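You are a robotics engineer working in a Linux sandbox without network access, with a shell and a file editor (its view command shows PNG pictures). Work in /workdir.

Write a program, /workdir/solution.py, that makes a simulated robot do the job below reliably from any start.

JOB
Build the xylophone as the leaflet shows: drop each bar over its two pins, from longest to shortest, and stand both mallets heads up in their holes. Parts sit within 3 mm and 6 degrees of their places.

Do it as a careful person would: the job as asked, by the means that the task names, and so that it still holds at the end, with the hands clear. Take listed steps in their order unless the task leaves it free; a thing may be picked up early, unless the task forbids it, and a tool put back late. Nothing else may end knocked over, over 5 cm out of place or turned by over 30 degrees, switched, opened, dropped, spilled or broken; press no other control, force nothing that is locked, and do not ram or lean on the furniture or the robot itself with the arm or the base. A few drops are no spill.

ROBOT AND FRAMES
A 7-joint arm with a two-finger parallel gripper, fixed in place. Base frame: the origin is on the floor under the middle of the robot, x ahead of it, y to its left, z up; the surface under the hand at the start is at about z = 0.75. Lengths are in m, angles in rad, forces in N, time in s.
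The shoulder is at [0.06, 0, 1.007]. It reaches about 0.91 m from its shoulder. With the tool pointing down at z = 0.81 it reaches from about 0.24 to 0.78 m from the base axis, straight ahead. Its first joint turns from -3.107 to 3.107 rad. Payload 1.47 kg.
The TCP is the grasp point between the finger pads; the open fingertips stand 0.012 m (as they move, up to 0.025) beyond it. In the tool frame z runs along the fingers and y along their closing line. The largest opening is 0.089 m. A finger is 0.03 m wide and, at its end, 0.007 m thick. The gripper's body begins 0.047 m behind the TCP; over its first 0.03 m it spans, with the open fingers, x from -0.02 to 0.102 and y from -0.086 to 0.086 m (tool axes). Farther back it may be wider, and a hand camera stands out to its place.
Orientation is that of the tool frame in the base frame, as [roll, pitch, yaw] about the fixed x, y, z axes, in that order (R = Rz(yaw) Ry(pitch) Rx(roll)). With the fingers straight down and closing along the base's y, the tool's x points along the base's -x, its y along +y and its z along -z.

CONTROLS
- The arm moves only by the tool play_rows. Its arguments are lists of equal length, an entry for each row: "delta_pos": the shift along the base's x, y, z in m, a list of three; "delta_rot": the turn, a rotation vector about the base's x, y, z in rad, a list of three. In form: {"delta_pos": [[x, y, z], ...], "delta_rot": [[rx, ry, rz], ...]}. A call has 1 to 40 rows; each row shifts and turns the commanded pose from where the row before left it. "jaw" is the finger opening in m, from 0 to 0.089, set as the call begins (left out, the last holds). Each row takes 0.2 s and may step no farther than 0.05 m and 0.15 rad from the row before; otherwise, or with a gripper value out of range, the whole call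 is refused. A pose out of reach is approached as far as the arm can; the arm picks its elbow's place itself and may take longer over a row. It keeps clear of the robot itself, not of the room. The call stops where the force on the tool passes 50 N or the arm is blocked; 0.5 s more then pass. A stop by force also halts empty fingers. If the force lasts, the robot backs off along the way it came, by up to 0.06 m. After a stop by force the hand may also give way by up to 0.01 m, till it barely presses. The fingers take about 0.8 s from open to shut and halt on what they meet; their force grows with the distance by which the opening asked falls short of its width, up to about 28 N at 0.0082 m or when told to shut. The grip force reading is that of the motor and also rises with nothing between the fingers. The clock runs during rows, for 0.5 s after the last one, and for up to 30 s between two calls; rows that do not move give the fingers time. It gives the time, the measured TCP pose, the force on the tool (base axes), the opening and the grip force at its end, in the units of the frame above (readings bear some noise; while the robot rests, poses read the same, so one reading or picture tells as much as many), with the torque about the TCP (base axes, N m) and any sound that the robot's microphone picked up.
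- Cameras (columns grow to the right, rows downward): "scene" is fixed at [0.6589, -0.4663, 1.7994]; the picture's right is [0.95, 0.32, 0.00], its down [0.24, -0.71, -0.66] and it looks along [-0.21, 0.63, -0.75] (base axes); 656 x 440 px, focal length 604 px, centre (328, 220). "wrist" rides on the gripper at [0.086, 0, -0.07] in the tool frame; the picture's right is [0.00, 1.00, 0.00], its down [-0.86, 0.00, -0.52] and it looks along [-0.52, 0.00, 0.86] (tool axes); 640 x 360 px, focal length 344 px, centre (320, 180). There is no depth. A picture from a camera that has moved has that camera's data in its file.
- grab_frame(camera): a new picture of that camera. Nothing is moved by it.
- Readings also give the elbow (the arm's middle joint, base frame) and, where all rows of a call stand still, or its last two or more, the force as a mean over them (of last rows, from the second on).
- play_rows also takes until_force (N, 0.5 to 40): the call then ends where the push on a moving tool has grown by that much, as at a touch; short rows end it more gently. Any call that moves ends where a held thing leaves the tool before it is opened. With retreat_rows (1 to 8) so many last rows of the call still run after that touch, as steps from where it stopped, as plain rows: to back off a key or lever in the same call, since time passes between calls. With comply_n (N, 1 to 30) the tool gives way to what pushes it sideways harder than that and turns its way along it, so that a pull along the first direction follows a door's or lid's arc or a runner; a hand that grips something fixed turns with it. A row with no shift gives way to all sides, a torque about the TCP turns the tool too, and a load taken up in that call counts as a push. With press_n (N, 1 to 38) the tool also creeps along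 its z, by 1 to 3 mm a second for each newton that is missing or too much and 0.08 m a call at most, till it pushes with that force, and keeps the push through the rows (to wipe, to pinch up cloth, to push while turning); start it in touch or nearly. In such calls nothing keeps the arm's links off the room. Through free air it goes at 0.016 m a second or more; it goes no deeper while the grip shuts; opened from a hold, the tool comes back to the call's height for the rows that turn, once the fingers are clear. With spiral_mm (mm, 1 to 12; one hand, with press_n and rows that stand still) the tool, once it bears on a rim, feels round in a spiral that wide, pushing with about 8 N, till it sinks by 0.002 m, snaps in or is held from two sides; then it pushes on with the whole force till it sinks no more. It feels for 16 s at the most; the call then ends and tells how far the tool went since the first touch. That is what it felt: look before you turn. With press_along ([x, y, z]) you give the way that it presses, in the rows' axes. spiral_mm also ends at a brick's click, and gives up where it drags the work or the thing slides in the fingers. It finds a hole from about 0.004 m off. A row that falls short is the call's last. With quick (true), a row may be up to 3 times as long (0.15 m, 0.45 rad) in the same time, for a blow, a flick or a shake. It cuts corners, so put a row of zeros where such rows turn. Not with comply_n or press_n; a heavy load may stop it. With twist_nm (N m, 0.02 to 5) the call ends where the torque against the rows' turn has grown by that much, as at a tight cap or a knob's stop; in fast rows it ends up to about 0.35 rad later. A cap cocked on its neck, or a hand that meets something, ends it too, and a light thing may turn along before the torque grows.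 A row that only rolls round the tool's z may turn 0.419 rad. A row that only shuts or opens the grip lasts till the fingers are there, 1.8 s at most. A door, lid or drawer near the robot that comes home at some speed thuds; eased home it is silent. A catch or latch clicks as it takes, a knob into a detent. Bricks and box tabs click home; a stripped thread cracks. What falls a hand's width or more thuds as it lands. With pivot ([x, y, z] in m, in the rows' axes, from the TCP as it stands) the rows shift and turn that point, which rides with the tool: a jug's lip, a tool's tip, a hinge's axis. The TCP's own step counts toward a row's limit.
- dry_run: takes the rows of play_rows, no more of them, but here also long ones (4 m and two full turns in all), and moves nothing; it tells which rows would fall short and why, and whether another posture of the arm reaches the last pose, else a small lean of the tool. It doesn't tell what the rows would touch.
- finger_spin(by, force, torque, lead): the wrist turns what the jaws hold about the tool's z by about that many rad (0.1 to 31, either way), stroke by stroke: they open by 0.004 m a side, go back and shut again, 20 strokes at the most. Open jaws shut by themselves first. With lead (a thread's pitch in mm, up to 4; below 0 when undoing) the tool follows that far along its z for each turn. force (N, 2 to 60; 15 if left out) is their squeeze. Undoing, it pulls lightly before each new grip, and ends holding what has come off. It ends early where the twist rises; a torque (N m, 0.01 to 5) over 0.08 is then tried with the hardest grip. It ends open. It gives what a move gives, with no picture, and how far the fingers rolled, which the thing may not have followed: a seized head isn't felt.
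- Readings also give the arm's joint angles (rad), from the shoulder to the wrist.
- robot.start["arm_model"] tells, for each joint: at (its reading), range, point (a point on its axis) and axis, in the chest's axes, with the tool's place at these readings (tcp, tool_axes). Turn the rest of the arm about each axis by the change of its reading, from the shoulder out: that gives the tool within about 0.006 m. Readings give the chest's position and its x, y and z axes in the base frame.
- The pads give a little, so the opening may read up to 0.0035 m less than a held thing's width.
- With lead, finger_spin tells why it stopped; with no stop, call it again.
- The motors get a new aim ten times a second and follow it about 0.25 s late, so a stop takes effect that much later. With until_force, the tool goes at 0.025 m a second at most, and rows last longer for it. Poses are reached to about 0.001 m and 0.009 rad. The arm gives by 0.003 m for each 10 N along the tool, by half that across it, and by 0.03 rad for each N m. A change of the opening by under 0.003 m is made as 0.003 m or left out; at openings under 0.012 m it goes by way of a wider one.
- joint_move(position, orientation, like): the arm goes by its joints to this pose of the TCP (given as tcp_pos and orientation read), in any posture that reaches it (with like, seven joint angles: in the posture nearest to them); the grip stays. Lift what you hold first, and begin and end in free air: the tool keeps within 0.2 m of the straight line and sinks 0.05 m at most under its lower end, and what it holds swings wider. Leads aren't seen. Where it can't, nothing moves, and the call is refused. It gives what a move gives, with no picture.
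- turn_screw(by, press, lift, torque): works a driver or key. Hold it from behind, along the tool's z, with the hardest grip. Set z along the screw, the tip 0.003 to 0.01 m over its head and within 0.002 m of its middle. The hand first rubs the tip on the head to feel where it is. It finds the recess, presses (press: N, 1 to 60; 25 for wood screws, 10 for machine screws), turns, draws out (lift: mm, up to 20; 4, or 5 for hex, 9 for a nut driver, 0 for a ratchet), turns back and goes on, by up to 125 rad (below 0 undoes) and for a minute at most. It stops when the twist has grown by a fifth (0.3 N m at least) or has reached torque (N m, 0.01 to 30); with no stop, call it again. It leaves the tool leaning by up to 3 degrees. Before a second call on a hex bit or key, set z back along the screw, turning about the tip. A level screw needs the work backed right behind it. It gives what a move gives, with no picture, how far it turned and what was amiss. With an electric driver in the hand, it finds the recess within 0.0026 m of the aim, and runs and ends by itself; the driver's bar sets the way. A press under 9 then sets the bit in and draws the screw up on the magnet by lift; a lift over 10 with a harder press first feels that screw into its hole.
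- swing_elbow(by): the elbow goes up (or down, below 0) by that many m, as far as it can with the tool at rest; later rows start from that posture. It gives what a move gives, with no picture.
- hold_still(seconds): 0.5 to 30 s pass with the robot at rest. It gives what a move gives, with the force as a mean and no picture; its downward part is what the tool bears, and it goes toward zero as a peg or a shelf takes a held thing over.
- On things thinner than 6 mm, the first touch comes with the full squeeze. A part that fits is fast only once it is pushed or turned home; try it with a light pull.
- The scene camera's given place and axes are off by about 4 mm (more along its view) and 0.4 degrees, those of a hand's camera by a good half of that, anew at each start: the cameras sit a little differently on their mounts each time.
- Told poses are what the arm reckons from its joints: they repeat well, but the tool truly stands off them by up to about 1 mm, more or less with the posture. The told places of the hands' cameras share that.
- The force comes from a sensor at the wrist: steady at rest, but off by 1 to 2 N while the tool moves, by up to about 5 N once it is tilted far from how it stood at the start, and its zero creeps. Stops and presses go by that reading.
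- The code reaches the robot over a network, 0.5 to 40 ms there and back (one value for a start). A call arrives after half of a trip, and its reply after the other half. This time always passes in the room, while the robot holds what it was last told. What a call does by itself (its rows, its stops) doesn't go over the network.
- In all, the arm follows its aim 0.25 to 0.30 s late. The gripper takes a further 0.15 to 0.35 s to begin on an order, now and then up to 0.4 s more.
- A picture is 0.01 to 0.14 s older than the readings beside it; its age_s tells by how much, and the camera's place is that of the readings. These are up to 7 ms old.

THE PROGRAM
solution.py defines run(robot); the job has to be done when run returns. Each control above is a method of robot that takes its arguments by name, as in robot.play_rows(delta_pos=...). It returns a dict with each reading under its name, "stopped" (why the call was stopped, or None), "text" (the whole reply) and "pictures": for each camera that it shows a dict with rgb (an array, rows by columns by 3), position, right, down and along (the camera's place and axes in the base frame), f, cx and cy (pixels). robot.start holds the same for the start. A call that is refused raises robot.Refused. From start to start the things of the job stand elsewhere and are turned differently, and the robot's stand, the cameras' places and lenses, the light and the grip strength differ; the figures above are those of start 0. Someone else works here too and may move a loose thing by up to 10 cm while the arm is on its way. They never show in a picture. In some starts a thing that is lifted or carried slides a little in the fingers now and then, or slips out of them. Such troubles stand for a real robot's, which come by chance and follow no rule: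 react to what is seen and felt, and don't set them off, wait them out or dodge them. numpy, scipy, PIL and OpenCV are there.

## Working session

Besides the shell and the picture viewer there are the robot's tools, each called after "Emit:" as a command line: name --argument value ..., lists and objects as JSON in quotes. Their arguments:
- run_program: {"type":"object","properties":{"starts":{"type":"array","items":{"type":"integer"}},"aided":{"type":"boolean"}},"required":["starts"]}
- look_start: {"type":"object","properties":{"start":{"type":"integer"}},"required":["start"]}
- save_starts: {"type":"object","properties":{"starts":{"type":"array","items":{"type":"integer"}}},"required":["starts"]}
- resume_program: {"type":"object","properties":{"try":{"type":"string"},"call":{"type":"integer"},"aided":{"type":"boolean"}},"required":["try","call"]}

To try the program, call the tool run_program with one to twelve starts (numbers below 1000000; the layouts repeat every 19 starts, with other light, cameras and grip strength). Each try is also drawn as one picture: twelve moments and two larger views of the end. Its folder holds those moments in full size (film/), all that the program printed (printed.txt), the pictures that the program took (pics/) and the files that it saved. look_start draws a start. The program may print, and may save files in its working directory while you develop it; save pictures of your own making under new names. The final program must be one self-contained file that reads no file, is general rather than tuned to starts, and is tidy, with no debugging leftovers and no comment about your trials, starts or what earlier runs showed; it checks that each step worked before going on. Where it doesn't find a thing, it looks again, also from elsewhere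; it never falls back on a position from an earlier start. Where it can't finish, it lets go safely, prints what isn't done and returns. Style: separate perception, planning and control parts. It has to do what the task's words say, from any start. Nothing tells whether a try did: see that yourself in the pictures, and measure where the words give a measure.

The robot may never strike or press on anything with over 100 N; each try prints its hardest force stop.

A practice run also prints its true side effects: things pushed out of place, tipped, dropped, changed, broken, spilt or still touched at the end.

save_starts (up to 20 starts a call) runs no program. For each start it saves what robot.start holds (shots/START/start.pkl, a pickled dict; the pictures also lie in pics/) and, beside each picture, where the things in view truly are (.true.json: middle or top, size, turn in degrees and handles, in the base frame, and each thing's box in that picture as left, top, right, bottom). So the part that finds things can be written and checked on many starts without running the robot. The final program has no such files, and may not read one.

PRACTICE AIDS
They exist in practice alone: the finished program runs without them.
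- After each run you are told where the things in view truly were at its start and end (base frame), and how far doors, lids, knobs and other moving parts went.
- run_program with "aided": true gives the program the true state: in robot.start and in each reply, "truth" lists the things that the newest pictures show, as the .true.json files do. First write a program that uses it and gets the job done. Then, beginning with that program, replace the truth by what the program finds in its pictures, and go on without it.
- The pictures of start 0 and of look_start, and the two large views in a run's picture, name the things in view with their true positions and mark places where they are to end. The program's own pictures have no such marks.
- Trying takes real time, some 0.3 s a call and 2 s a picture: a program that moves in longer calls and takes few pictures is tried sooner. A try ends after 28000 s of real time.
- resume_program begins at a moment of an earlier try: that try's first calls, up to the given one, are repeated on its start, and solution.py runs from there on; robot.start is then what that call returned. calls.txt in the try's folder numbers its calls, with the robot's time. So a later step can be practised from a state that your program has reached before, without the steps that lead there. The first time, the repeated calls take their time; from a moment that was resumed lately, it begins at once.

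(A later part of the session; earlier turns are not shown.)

```bash
cd /workdir && cat src/a_geo.py src/c_plan.py
```

```text
"""Builds the xylophone: eight bars over their pins, longest first, then both mallets.

The parts of this file: geometry, models of the things, perception, planning,
control and the job itself. Lengths are in m, angles in rad, forces in N.
"""
import contextlib
import copy
import itertools
from collections import namedtuple

import cv2
import numpy as np
from scipy.spatial.transform import Rotation

# =============================================================================
# Geometry
# =============================================================================

X, Y, Z = np.eye(3)


def unit(v):
    return v / (np.linalg.norm(v, axis=-1, keepdims=True) + 1e-12)


def turn(vector):
    """The matrix of a rotation vector."""
    return Rotation.from_rotvec(vector).as_matrix()


def turn_vector(matrix):
    return Rotation.from_matrix(matrix).as_rotvec()


def wrap(angle):
    return (angle + np.pi) % (2 * np.pi) - np.pi


def heading(v):
    return np.arctan2(v[1], v[0])


def at_z(point, z):
    return np.array([point[0], point[1], z])


def axes_along(x, up=Z):
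    """Axes whose x is the given direction and whose z is as near to `up` as can be."""
    x = unit(x)
    y = unit(np.cross(up, x))
    return np.column_stack([x, y, np.cross(x, y)])


def tool_axes(yaw, pitch=0.0, roll=0.0):
    """Fingers down, camera toward `yaw`; a positive pitch swings the fingers that way."""
    return turn(yaw * Z) @ turn(np.pi * X) @ turn(pitch * Y) @ turn(roll * X)


def tool_angles(axes):
    """The yaw, pitch and roll that tool_axes takes."""
    yaw, pitch, roll = Rotation.from_matrix(turn(np.pi * X) @ axes).as_euler("ZYX")
    return np.array([-yaw, pitch, roll])


class Pose:
    """Axes R and origin t of one frame in another."""

    def __init__(self, R=np.eye(3), t=(0.0, 0.0, 0.0)):
        self.R, self.t = np.asarray(R, float), np.asarray(t, float)

    def __matmul__(self, other):
        return Pose(self.R @ other.R, self.place(other.t))

    def inverse(self):
        return Pose(self.R.T, -self.t @ self.R)

    def place(self, points):
        return np.asarray(points) @ self.R.T + self.t

    def local(self, points):
        return (np.asarray(points) - self.t) @ self.R

    def shifted(self, shift):
        return Pose(self.R, self.t + shift)

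    def nudged(self, step):
        """Shifted by step[:3] and turned by step[3:], both in its own axes."""
        return self @ Pose(turn(step[3:]), step[:3])

    def offset(self, other):
        """The step that nudges this pose onto the other."""
        return np.r_[self.local(other.t), turn_vector(self.R.T @ other.R)]

    @property
    def tilt(self):
        return np.arccos(min(1.0, abs(self.R[2, 2])))


class Box:
    """A solid between two corners that are given in the axes of a pose."""

    def __init__(self, low, high, pose=Pose()):
        self.pose = pose @ Pose(t=np.add(low, high) / 2)
        self.half = np.abs(np.subtract(high, low)) / 2

    def at(self, pose):
        return Box(-self.half, self.half, pose @ self.pose)

    def grown(self, margin):
        return Box(-self.half - margin, self.half + margin, self.pose)

    def distance(self, points):
        """How far the points lie outside; below zero inside."""
        beyond = np.abs(self.pose.local(points)) - self.half
        return np.linalg.norm(np.maximum(beyond, 0), axis=-1) + np.minimum(beyond.max(-1), 0)

    def hides(self, eye, points):
        start = self.pose.local(eye)
        way = self.pose.local(points) - start + 1e-12
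        first, second = (-self.half - start) / way, (self.half - start) / way
        enter, leave = np.minimum(first, second).max(-1), np.maximum(first, second).min(-1)
        return (enter < leave) & (enter < 0.99) & (leave > 0)

    def points(self, spacing):
        """A grid of points over its faces."""
        grid = itertools.product(*(np.linspace(-1, 1, 2 + int(2 * h / spacing)) for h in self.half))
        return self.pose.place([self.half * p for p in grid if np.abs(p).max() == 1])


# =============================================================================
# Models of the things
# =============================================================================

TABLE_Z = 0.75

# Outline samples: where they lie, which way the edge runs, the way from the darker to the
# brighter side (zero where that is open), and the part of the thing that they belong to.
Edges = namedtuple("Edges", "point along brighter part")


def line_edges(part, start, end, brighter=(0, 0, 0), spacing=0.005):
    start, end = np.asarray(start, float), np.asarray(end, float)
    count = max(2, int(np.linalg.norm(end - start) / spacing))
    share = (np.arange(count)[:, None] + 0.5) / count
    return Edges(start + share * (end - start), np.tile(unit(end - start), (count, 1)),
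                 np.tile(brighter, (count, 1)), np.full(count, part))


def ring_edges(part, centre, radius, dark_inside=False, axes=np.eye(3), span=np.pi, count=20):
    angle = (np.arange(count)[:, None] + 0.5) / count * 2 * span - span
    out = np.cos(angle) * axes[:, 0] + np.sin(angle) * axes[:, 1]
    return Edges(centre + radius * out, np.cross(axes[:, 2], out), out * dark_inside,
                 np.full(count, part))


def join(pieces):
    return Edges(*(np.concatenate(column) for column in zip(*pieces)))


class Bar:
    """Origin in the middle of the top face, x along the bar, z up."""

    WIDTH, THICKNESS, HOLE_RADIUS = 0.028, 0.012, 0.0031
    MIDDLE, GRIP_WIDTH = 0 * X, WIDTH

    def __init__(self, colour, hue, hue_slack, length):
        self.name, self.hue, self.hue_slack, self.length = colour + " bar", hue, hue_slack, length
        self.node = 0.276 * length
        self.holes = np.array([-self.node * X, self.node * X])
        self.solids = [Box((-length / 2, -self.WIDTH / 2, -self.THICKNESS),
                           (length / 2, self.WIDTH / 2, 0))]
        self.screens = []

    def edges(self, eye):
        pieces = [ring_edges("hole", hole, self.HOLE_RADIUS) for hole in self.holes]
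        half = np.array([self.length, self.WIDTH, 0]) / 2
        for part, out, along in (("side", Y, X), ("side", -Y, X), ("end", X, Y), ("end", -X, Y)):
            middle, run = half * out, (half - 0.002) * along
            slant = unit(eye - middle) @ out
            depths = [0.0] if slant < 0 else [1.0] if slant < 0.2 else [0.0, 1.0]
            for depth in depths:
                edge = middle - depth * self.THICKNESS * Z
                pieces.append(line_edges(part, edge - run, edge + run, spacing=0.004))
        return join(pieces)


class Mallet:
    """Origin at the tip of the shaft, x from the head to the tip."""

    name = "mallet"
    LENGTH, SHAFT_RADIUS, HEAD_RADIUS, TIP_RADIUS = 0.170, 0.005, 0.012, 0.003
    SHAFT = LENGTH - 2 * HEAD_RADIUS
    HEAD = -(LENGTH - HEAD_RADIUS) * X
    MIDDLE, GRIP_WIDTH = -LENGTH / 2 * X, 2 * SHAFT_RADIUS
    solids = [Box((-SHAFT, -SHAFT_RADIUS, -SHAFT_RADIUS), (0, SHAFT_RADIUS, SHAFT_RADIUS)),
              Box(HEAD - HEAD_RADIUS, HEAD + HEAD_RADIUS)]
    screens = []

    def edges(self, eye):
        across = unit(np.cross(X, eye))
        pieces = [line_edges("shaft", side - 0.005 * X, side - (self.SHAFT - 0.004) * X, spacing=0.003)
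                  for side in (self.SHAFT_RADIUS * across, -self.SHAFT_RADIUS * across)]
        rim = np.cross(across, X) * np.sign(-eye[0])
        pieces.append(ring_edges("tip", 0 * X, self.TIP_RADIUS, span=0.8, count=8,
                                 axes=np.column_stack([rim, np.cross(X, rim), X])))
        sight = unit(eye - self.HEAD)
        pieces.append(ring_edges("head", self.HEAD, self.HEAD_RADIUS, span=2.4, count=24,
                                 axes=axes_along(np.cross(sight, np.cross(sight, X)), sight)))
        return join(pieces)


BARS = [Bar(*colour, length=0.170 - 0.007 * k) for k, colour in enumerate(
    [("red", 3, 22), ("orange", 24, 22), ("yellow", 46, 22), ("green", 109, 32),
     ("teal", 175, 32), ("blue", 224, 32), ("purple", 286, 38), ("pink", 335, 34)])]
MALLET = Mallet()


class Socket:
    """A mallet's hole; the origin is in the middle of its rim."""

    RADIUS, DEPTH = 0.00565, 0.036
    screens = []

    def edges(self, eye, centre=0 * X):
        return ring_edges("socket", centre, self.RADIUS, dark_inside=True)


SOCKET = Socket()


class Frame:
    """Origin on the table under its middle, x toward the mallets' block, z up."""

    name = "frame"
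    FIRST_PIN, PIN_PITCH, PIN_RADIUS, PIN_TOP = -0.1595, 0.040, 0.0019, 0.065
    FELT_BOTTOM, FELT_TOP, FELT_HALF_WIDTH = 0.0424, 0.045, 0.0048
    BLOCK = (0.1455, 0.1975, 0.052, 0.048)       # from x, to x, half width, top
    PLATE = (-0.1955, -0.1855, 0.0673, 0.0545)
    SOCKET_X, SOCKET_Y = 0.1745, 0.026

    def __init__(self):
        self.sockets = [np.array([self.SOCKET_X, y, self.BLOCK[3]])
                        for y in (-self.SOCKET_Y, self.SOCKET_Y)]
        self.pins = [self.seat(bar).place(hole) * (1, 1, 0) for bar in BARS for hole in bar.holes]
        self.screens = [Box((x0, -half, 0), (x1, half, top)) for x0, x1, half, top in (self.BLOCK, self.PLATE)]
        self.solids = self.screens + [Box(pin - self.PIN_RADIUS, pin + self.PIN_RADIUS + 0.063 * Z)
                                      for pin in self.pins]
        for side in (-1, 1):
            start, end = self.rail(side, self.PLATE[1]), self.rail(side, self.BLOCK[0])
            self.solids.append(Box((0, -0.0065, 0), (np.linalg.norm(end - start), 0.0065, self.FELT_TOP),
                                   Pose(axes_along(end - start), start)))

    def seat(self, bar):
        """The pose of a bar that lies over its pins."""
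        x = self.FIRST_PIN + self.PIN_PITCH * BARS.index(bar)
        return Pose(turn(np.pi / 2 * Z), (x, 0, self.FELT_TOP + bar.THICKNESS))

    def stand(self, socket):
        """The pose of a mallet that stands in a socket."""
        return Pose(turn(np.pi / 2 * Y), self.sockets[socket] - SOCKET.DEPTH * Z)

    def rail(self, side, x):
        """The point on the table under the middle line of a rail."""
        narrowing = (BARS[1].node - BARS[0].node) / self.PIN_PITCH
        return np.array([x, side * (BARS[0].node + narrowing * (x - self.FIRST_PIN)), 0])

    def edges(self, eye):
        pieces = [SOCKET.edges(eye, socket) for socket in self.sockets]
        for part, (x0, x1, half, top) in (("block", self.BLOCK), ("plate", self.PLATE)):
            corners = np.array([(x0, -half, top), (x1, -half, top), (x1, half, top), (x0, half, top)])
            for start, end in zip(corners, np.roll(corners, 1, axis=0)):
                trim = 0.003 * unit(end - start)
                pieces.append(line_edges(part, start + trim, end - trim, spacing=0.004))
        for side, out in itertools.product((-1, 1), repeat=2):
            start, end = (self.rail(side, x) + out * self.FELT_HALF_WIDTH * Y for x in (-0.178, 0.138))
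            faces_eye = np.cross(end - start, eye - start)[2] * out > 0
            height = (self.FELT_BOTTOM if faces_eye else self.FELT_TOP) * Z
            pieces.append(line_edges("felt", start + height, end + height, out * Y, spacing=0.006))
        for pin in self.pins:
            across = self.PIN_RADIUS * unit(np.cross(Z, eye - pin))
            pieces += [line_edges("pin", foot + 0.047 * Z, foot + 0.061 * Z, spacing=0.0034)
                       for foot in (pin - across, pin + across)]
        return join(pieces)


FRAME = Frame()

# What goes where, in the order of the leaflet; the poses are given in the frame's axes.
Slot = namedtuple("Slot", "name model pose")
SLOTS = ([Slot(bar.name, bar, FRAME.seat(bar)) for bar in BARS]
         + [Slot(f"mallet {socket + 1}", MALLET, FRAME.stand(socket)) for socket in (0, 1)])


class Hand:
    """The gripper's shape in the tool frame."""

    OPEN, FINGER_THICKNESS = 0.089, 0.007
    CAMERA = Pose(np.column_stack([Y, unit(np.array([-0.86, 0, -0.52])), unit(np.array([-0.52, 0, 0.86]))]),
                  (0.086, 0, -0.07))
    BODY = [Box((-0.02, -0.06, -0.08), (0.03, 0.06, -0.047)),
            Box((-0.06, -0.06, -0.26), (0.05, 0.06, -0.09)),
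            Box((0.06, -0.02, -0.11), (0.102, 0.02, -0.055))]

    @classmethod
    def view_margin(cls, point):
        """The angle by which a point in front of the fingers stays inside the wrist camera's picture."""
        seen = cls.CAMERA.local(point)
        return 0.48 - abs(np.arctan2(seen[1], seen[2]))

    @staticmethod
    def tip(jaw):
        """How far the fingertips stand beyond the TCP."""
        return np.interp(jaw, (0.028, 0.04, 0.06, 0.089), (0.025, 0.024, 0.021, 0.012))

    @classmethod
    def fingers(cls, jaw):
        tip = cls.tip(jaw)
        taper = ((0.0085, 0, 0.004), (0.0115, 0.004, 0.01), (0.016, 0.01, 0.03), (0.026, 0.03, tip + 0.047))
        return [Box((-0.015, side * jaw / 2, tip - start), (0.015, side * (jaw / 2 + thickness), tip - end))
                for side in (-1, 1) for thickness, start, end in taper]

    @classmethod
    def lowest(cls, tool, jaw):
        """The height of the fingertips' lowest corner."""
        span = jaw / 2 + cls.FINGER_THICKNESS
        return tool.place(list(itertools.product((-0.015, 0.015), (-span, span), [cls.tip(jaw)])))[:, 2].min()


def solids_at(model, pose):
    return [box.at(pose) for box in model.solids]


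# =============================================================================
# Planning
# =============================================================================

class Reach:
    """The arm's kinematics: which poses it reaches, and by which way."""

    STRETCH = 0.638         # from the shoulder to the wrist, a little short of a straight arm
    INNER = 0.62            # swings from place to place stay within this radius
    MAST, MAST_ROOM = (-0.1025, 0.17), 0.11      # the post on the robot's own stand
    MAST_BEARING = 1.7      # beyond this the mast may be in the way

    def __init__(self, start):
        model = start["arm_model"]
        self.at, self.range = np.array(model["at"]), np.array(model["range"])
        chest = Pose(np.transpose(start["chest axes"]), start["chest position"])
        self.points, self.axes = chest.place(model["point"]), unit(np.array(model["axis"]) @ chest.R.T)
        self.home = tool_pose(start)
        self.shoulder = self.points[0]

    def forward(self, joints):
        """The tool's pose, and a point and the direction of each joint's axis."""
        moved, points, axes = Pose(), [], []
        for point, axis, R in zip(self.points, self.axes, turn(self.axes * (joints - self.at)[:, None])):
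            points.append(moved.place(point))
            axes.append(moved.R @ axis)
            moved = moved @ Pose(R, point - R @ point)
        return moved @ self.home, np.array(points), np.array(axes)

    def bearing(self, point):
        return heading(point - self.shoulder)

    def radius(self, point):
        return np.linalg.norm((point - self.shoulder)[:2])

    def right_of(self, point):
        return turn(self.bearing(point) * Z) @ -Y

    def aside(self, joints):
        """How far the elbow stands to the right of upright."""
        points = self.forward(np.asarray(joints))[1]
        return (points[3] - self.shoulder) @ self.right_of(points[5])

    def joints(self, tool):
        """The joint angles for a pose, or None. The elbow is upright unless the mast is in the way."""
        for aside in (0.0, 0.15, 0.18, 0.12):
            joints = self.solve(tool, aside)
            if joints is None and not aside:
                break
            if joints is not None and self.mast_room(joints) > self.MAST_ROOM:
                return joints
        return None

    def solve(self, tool, aside):
        """The joint angles with the elbow that far to the right of upright, or None."""
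        bearing = self.bearing(tool.t)
        joints = np.array([bearing - 5 * aside, 0.3 + 4 * aside, 6 * aside, 1.7, 0, 1.1,
                           wrap(bearing - tool_angles(tool.R)[0])])
        for _ in range(30):
            pose, points, axes = self.forward(joints)
            if aside:
                right = self.right_of(points[5])
                elbow_row = np.cross(axes, points[3] - points) @ right * (np.arange(7) < 3)
                elbow_error = aside - (points[3] - self.shoulder) @ right
            else:
                elbow_row, elbow_error = 0.3 * (np.arange(7) == 2), -0.3 * joints[2]
            error = np.r_[tool.t - pose.t, 0.3 * turn_vector(tool.R @ pose.R.T), elbow_error]
            if np.linalg.norm(error) < 5e-4:
                joints[6] = wrap(joints[6])
                inside = np.all((joints > self.range[:, 0] + 0.1)[:6] & (joints < self.range[:, 1] - 0.1)[:6])
                easy = np.linalg.norm(points[5] - points[1]) < self.STRETCH and abs(joints[4]) < 2.0
                return joints if inside and easy else None
            jacobian = np.vstack([np.c_[np.cross(axes, pose.t - points), 0.3 * axes].T, elbow_row])
            step = jacobian.T @ np.linalg.solve(jacobian @ jacobian.T + 1e-4 * np.eye(7), error)
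            joints += step / max(1, np.abs(step).max() / 0.5)
        return None

    def mast_room(self, joints):
        """How far the middle lines of the links and the hand's camera stay from the mast's axis."""
        pose, points, _ = self.forward(np.asarray(joints))
        corners = [points[1], points[3], points[5], points[6], pose.t, pose.place(Hand.CAMERA.t)]
        line = np.vstack([np.linspace(a, b, 12) for a, b in zip(corners, corners[1:])])
        return np.linalg.norm(line[:, :2] - self.MAST, axis=1).min()

    def strain(self, *tools):
        """A cost for the posture at these poses: the last joint near its end, the wrist or the elbow straight."""
        cost = 0.0
        for tool in tools:
            joints = self.joints(tool)
            if joints is None:
                return np.inf
            cost = max(cost, 0.1 * abs(joints[6]) + 3 * ramp(abs(joints[6]), 2.4, 3.1)
                       + 2 * ramp(joints[5], 0.35, 0.1) + 0.5 * ramp(joints[3], 0.8, 0.5))
        return cost

    def drawn_in(self, tool, by):
        return tool.shifted(-by * unit((tool.t - self.shoulder) * (1, 1, 0)))

    def raised(self, tool, z):
        """The pose lifted to at least z, and shifted as far as the arm needs for that."""
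        lifted = tool.shifted(max(0.0, z - tool.t[2]) * Z)
        inward = self.drawn_in(tool, 1.0).t - tool.t
        ways = (self.right_of(tool.t), inward, -inward) if self.bearing(tool.t) > self.MAST_BEARING else (inward,)
        shifted = (lifted.shifted(by * way) for by in np.arange(0, 0.25, 0.015) for way in ways)
        return next((pose for pose in shifted if self.joints(pose) is not None), lifted)

    def staging(self, tool, z):
        """A pose near this one at which the elbow is free to swing either way."""
        bearing = min(self.bearing(tool.t), self.MAST_BEARING - 0.3)
        return Pose(tool_axes(bearing), self.shoulder * (1, 1, 0) + turn(bearing * Z) @ (0.42, 0, z))

    def route(self, start, start_joints, goal, z):
        """Poses from start to goal: up to z, round the base without overturning the wrist, down."""
        ends = [self.raised(pose, z) for pose in (start, goal)]
        corners = [self.drawn_in(pose, max(0.0, self.radius(pose.t) - self.INNER)) for pose in ends]
        first, last = (np.r_[self.bearing(pose.t), self.radius(pose.t), pose.t[2], tool_angles(pose.R)]
                       for pose in corners)
        goal_joints = self.joints(goal)
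        goal_twist = wrap(last[0] - last[3]) if goal_joints is None else goal_joints[6]
        yaw = first[3] + last[0] - first[0] - (goal_twist - start_joints[6])
        last[3] = yaw + wrap(last[3] - yaw)
        change = np.abs(last - first)
        if change[0] + change[3:].sum() < 0.6:
            return [ends[0], ends[1], goal]
        count = 1 + int(max((self.INNER * change[0] + change[1] + change[2]) / 0.04, change[3:].sum() / 0.13))
        swing = [Pose(tool_axes(*angles), (self.shoulder[0] + radius * np.cos(bearing),
                                           self.shoulder[1] + radius * np.sin(bearing), height))
                 for bearing, radius, height, *angles in np.linspace(first, last, count + 1)]
        return [ends[0]] + [self.raised(pose, z) for pose in swing] + [ends[1], goal]

    def best(self, options):
        """Of (cost, poses to reach, plan) options, the plan with the least cost and strain."""
        best, least = None, np.inf
        for cost, tools, plan in sorted(options, key=lambda option: option[0]):
            if cost >= least:
                break
            total = cost + self.strain(*tools)
            if total < least:
                best, least = plan, total
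        return best


def tool_pose(reading):
    return Pose(Rotation.from_euler("xyz", reading["orientation"]).as_matrix(), reading["tcp_pos"])


def looking_at(target, yaw, pitch, distance, aside=0.0):
    """The tool pose from which the wrist camera sees the target at that distance."""
    axes = tool_axes(yaw, pitch)
    return Pose(axes, target - axes @ Hand.CAMERA.place((aside, -0.13 * distance, distance)))


def look_pose(reach, target, distance, aside=0.0, lowest=0.0):
    """A reachable pose that looks down on the target, with the TCP no lower than `lowest`."""
    for swing, pitch in itertools.product((0, 0.6, 1.2), (0.35, 0.5, 0.65, 0.8, 0.95, 0.1, -0.15)):
        for farther in np.arange(0, 0.3, 0.02):
            tool = looking_at(target, reach.bearing(target) + swing, pitch, distance + farther, aside)
            if tool.t[2] >= lowest:
                break
        if reach.joints(tool) is not None:
            return tool
    return None


def hand_points(jaw):
    """Points on the fingers, and on the rest of the hand."""
    return (np.vstack([box.points(0.008) for box in Hand.fingers(jaw)]),
            np.vstack([box.points(0.02) for box in Hand.BODY]))


def clearance(points, obstacles):
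    return min([box.distance(points).min() for box in obstacles] + [0.1])


def near(obstacles, point, within):
    return [box for box in obstacles if box.distance(point) < within]


Grasp = namedtuple("Grasp", "tool jaw")
APPROACH = 0.05


def backed_off(tool, by=APPROACH):
    return tool.shifted(-by * tool.R[:, 2])


def grasp_options(candidates, obstacles, tried):
    """Turns (cost, grasp) candidates into options; tight or tried ones cost more."""
    points = {}
    for cost, grasp in candidates:
        if grasp.jaw not in points:
            points[grasp.jaw] = hand_points(grasp.jaw)
        fingers, body = (np.vstack([grasp.tool.place(part), backed_off(grasp.tool).place(part)])
                         for part in points[grasp.jaw])
        room = clearance(fingers, near(obstacles, grasp.tool.t, 0.07))
        body_room = min(clearance(body, obstacles), body[:, 2].min() - LYING_Z - 0.012)
        if room > -0.001 and body_room > 0.002:
            again = sum(np.linalg.norm(grasp.tool.t - old.t) < 0.009 for old in tried)
            yield (cost + 4 * ramp(room, 0.003, -0.001) + 2 * ramp(body_room, 0.015, 0.002) + 2 * again,
                   (grasp.tool, backed_off(grasp.tool)), grasp)


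def sunk(axes, point, floor, jaw, depth, normal):
    """The tool over a point, its fingertips `depth` past it but above the floor; and the depth left."""
    corners = np.array([(x, 0, Hand.tip(0.0)) for x in (-0.015, 0.015)]) @ axes.T
    way, slope = axes[:, 2], -axes[:, 2] @ normal
    full = (depth + (corners @ normal).min()) / slope
    allowed = min(full, (floor - Hand.lowest(Pose(axes, point), jaw)) / way[2])
    return Pose(axes, point + allowed * way), depth - (full - allowed) * slope


def plan_bar_grasp(reach, bar, pose, obstacles, tried):
    """Across the bar near its middle, square to it unless reach or room forbid that."""
    floor = solids_at(bar, pose)[0].points(1.0)[:, 2].min() + 0.0008
    candidates = []
    for lying in (pose, pose.nudged(np.r_[0, 0, 0, 0, 0, np.pi])):
        roll = np.arcsin(lying.R[2, 1])
        skews = [0.0] + ([-roll * share for share in (0.35, 0.7, 1.0)] if abs(roll) > 0.15 else [-0.15, 0.15])
        for skew, pitch, along, jaw in itertools.product(
                skews, (0, 0.15, 0.3, 0.42, 0.54, 0.66, -0.2), (-0.008, -0.019, -0.03, 0.005, 0.018), (0.040, 0.033)):
            axes = lying.R @ turn(skew * X) @ tool_axes(0, pitch)
            width = bar.WIDTH * np.cos(skew) + bar.THICKNESS * abs(np.sin(skew))
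            jaw += width - bar.WIDTH
            centre = lying.place((along, -bar.THICKNESS / 2 * np.tan(skew), 0))
            tool, depth = sunk(axes, centre, floor, jaw, 0.011, lying.R @ turn(skew * X)[:, 2])
            if depth > 0.004:
                candidates.append((2 * abs(pitch) + 40 * abs(along + 0.008) + 3 * (skew != 0) + 4 * abs(skew)
                                   + 300 * (0.011 - depth) + 0.3 * (jaw < 0.039), Grasp(tool, round(jaw, 4))))
    return reach.best(grasp_options(candidates, near(obstacles, pose.t, 0.25), tried))


def plan_mallet_grasp(reach, pose, obstacles, tried):
    """Mid-shaft with the hand leaning over the head, so that it leans as far the other way at the socket."""
    floor = max(pose.place(MALLET.HEAD)[2] - MALLET.HEAD_RADIUS - 0.003, TABLE_Z + 0.0005)
    lying = Pose(axes_along(pose.R[:, 0]), pose.t)
    candidates = []
    for spin, pitch, from_tip, jaw in itertools.product(
            (0, -0.2, 0.2, -0.4, 0.4), (0.8, 0.7, 0.6, 0.9), (0.1, 0.09, 0.11, 0.08), (0.026, 0.018)):
        spun = lying.nudged(np.r_[0, 0, 0, spin, 0, 0])
        tool, depth = sunk(spun.R @ tool_axes(0, pitch), lying.place(-(from_tip - 0.015) * X), floor, jaw, 0.015, spun.R[:, 2])
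        margin = Hand.view_margin(tool.local(pose.t))
        if depth > 0.004 and margin > 0.07:
            candidates.append((3 * abs(spin) + 4 * abs(pitch - 0.8) + 30 * abs(from_tip - 0.1) + 2 * ramp(margin, 0.17, 0.07)
                               + 200 * (0.015 - depth) + 0.3 * (jaw < 0.02), Grasp(tool, jaw)))
    return reach.best(grasp_options(candidates, near(obstacles, pose.t, 0.35), tried))


def plan_grasp(reach, model, pose, obstacles, tried):
    if model is MALLET:
        return plan_mallet_grasp(reach, pose, obstacles, tried)
    return plan_bar_grasp(reach, model, pose, obstacles, tried)


def squared(model, in_hand):
    """A part's pose in the hand once the pads have centred it and turned it square to them."""
    centre = model.solids[0].pose.t
    square = Pose(axes_along(in_hand.R[:, 0] * (1, 0, 1), -Z))
    return square.shifted(in_hand.place(centre) * (1, 0, 1) - square.place(centre))


# Where an insertion is tried, from the measured place.
TRIAL_OFFSETS = 0.0012 * np.array([0 * X, 0 * X, X, -X, Y, -Y, 0 * X])


def plan_bar_place(reach, seat, in_hand, obstacles):
    """Which way round the bar goes down: the seat's pose for it."""
    body = hand_points(Bar.WIDTH)[1]
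    options = []
    for goal in (seat, seat.nudged(np.r_[0, 0, 0, 0, 0, np.pi])):
        tool = goal @ in_hand.inverse()
        room = clearance(tool.place(body), obstacles)
        if room > 0:
            options.append((3 * ramp(room, 0.01, 0), (tool, tool.shifted(0.06 * Z)), goal))
    return reach.best(options)


def release_height(tool, seat):
    """How far over its seat a bar is let go, so that the fingers stay out of the narrow gaps."""
    return np.clip(seat.t[2] - 0.003 - Hand.lowest(tool, Bar.WIDTH), 0, 0.013)


def plan_mallet_place(reach, stand, in_hand, obstacles):
    """From which side the hand stands the mallet up: the stand's pose for it.

    The hand stays on the robot's side of the socket, where the room is known to be free.
    """
    points = np.vstack(hand_points(0.03))
    outward = unit((stand.t - reach.shoulder) * (1, 1, 0))
    options = []
    for spin in np.radians(np.arange(0, 360, 10)):
        goal = stand.nudged(np.r_[0, 0, 0, spin, 0, 0])
        tool = goal @ in_hand.inverse()
        away = backed_off(tool, 0.07)
        sweep = [pose.shifted(up * Z) for pose in (tool, away) for up in (0, 0.04, 0.08, 0.12)]
        room = min(clearance(pose.place(points), obstacles) for pose in sweep)
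        leaning_out = -unit(tool.R[:, 2] * (1, 1, 0)) @ outward
        if room > 0.003:
            options.append((3 * ramp(room, 0.02, 0.003) + 5 * ramp(leaning_out, -0.4, 0.6),
                            (tool, away, tool.shifted(0.1 * Z)), goal))
    return reach.best(options)


def plan_righting(reach, head, lean):
    """The tool pose at which the fingertips close on a mallet's head along its lean."""
    options = []
    for side, pitch, roll in itertools.product((-1, 1), (0, 0.25, -0.25, 0.5, -0.5), (0, 0.2, -0.2, 0.35, -0.35)):
        axes = tool_axes(heading(lean) + side * np.pi / 2, pitch, roll)
        tool = Pose(axes, head - (Hand.tip(0.03) - 0.005) * axes[:, 2])
        options.append((abs(pitch) + 3 * abs(roll), (tool, backed_off(tool, 0.03)), tool))
    return reach.best(options)


def plan_place(reach, model, place, in_hand, obstacles):
    return (plan_mallet_place if model is MALLET else plan_bar_place)(reach, place, in_hand, obstacles)


def plan_lay_down(reach, places, middle, obstacles):
    """The tool pose that lays a part, whose middle is at that pose in the hand, on one of the places."""
    points = np.vstack(hand_points(0.045))
    options = []
    for (rank, place), flip in itertools.product(enumerate(places), (0, np.pi)):
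        tool = place.nudged(np.r_[0, 0, Bar.THICKNESS, 0, 0, flip]) @ middle.inverse()
        if 0.28 < reach.radius(place.t) < 0.72 and clearance(tool.place(points), obstacles) > 0.005:
            options.append((rank, (tool, tool.shifted(0.1 * Z)), tool))
    return reach.best(options)
```

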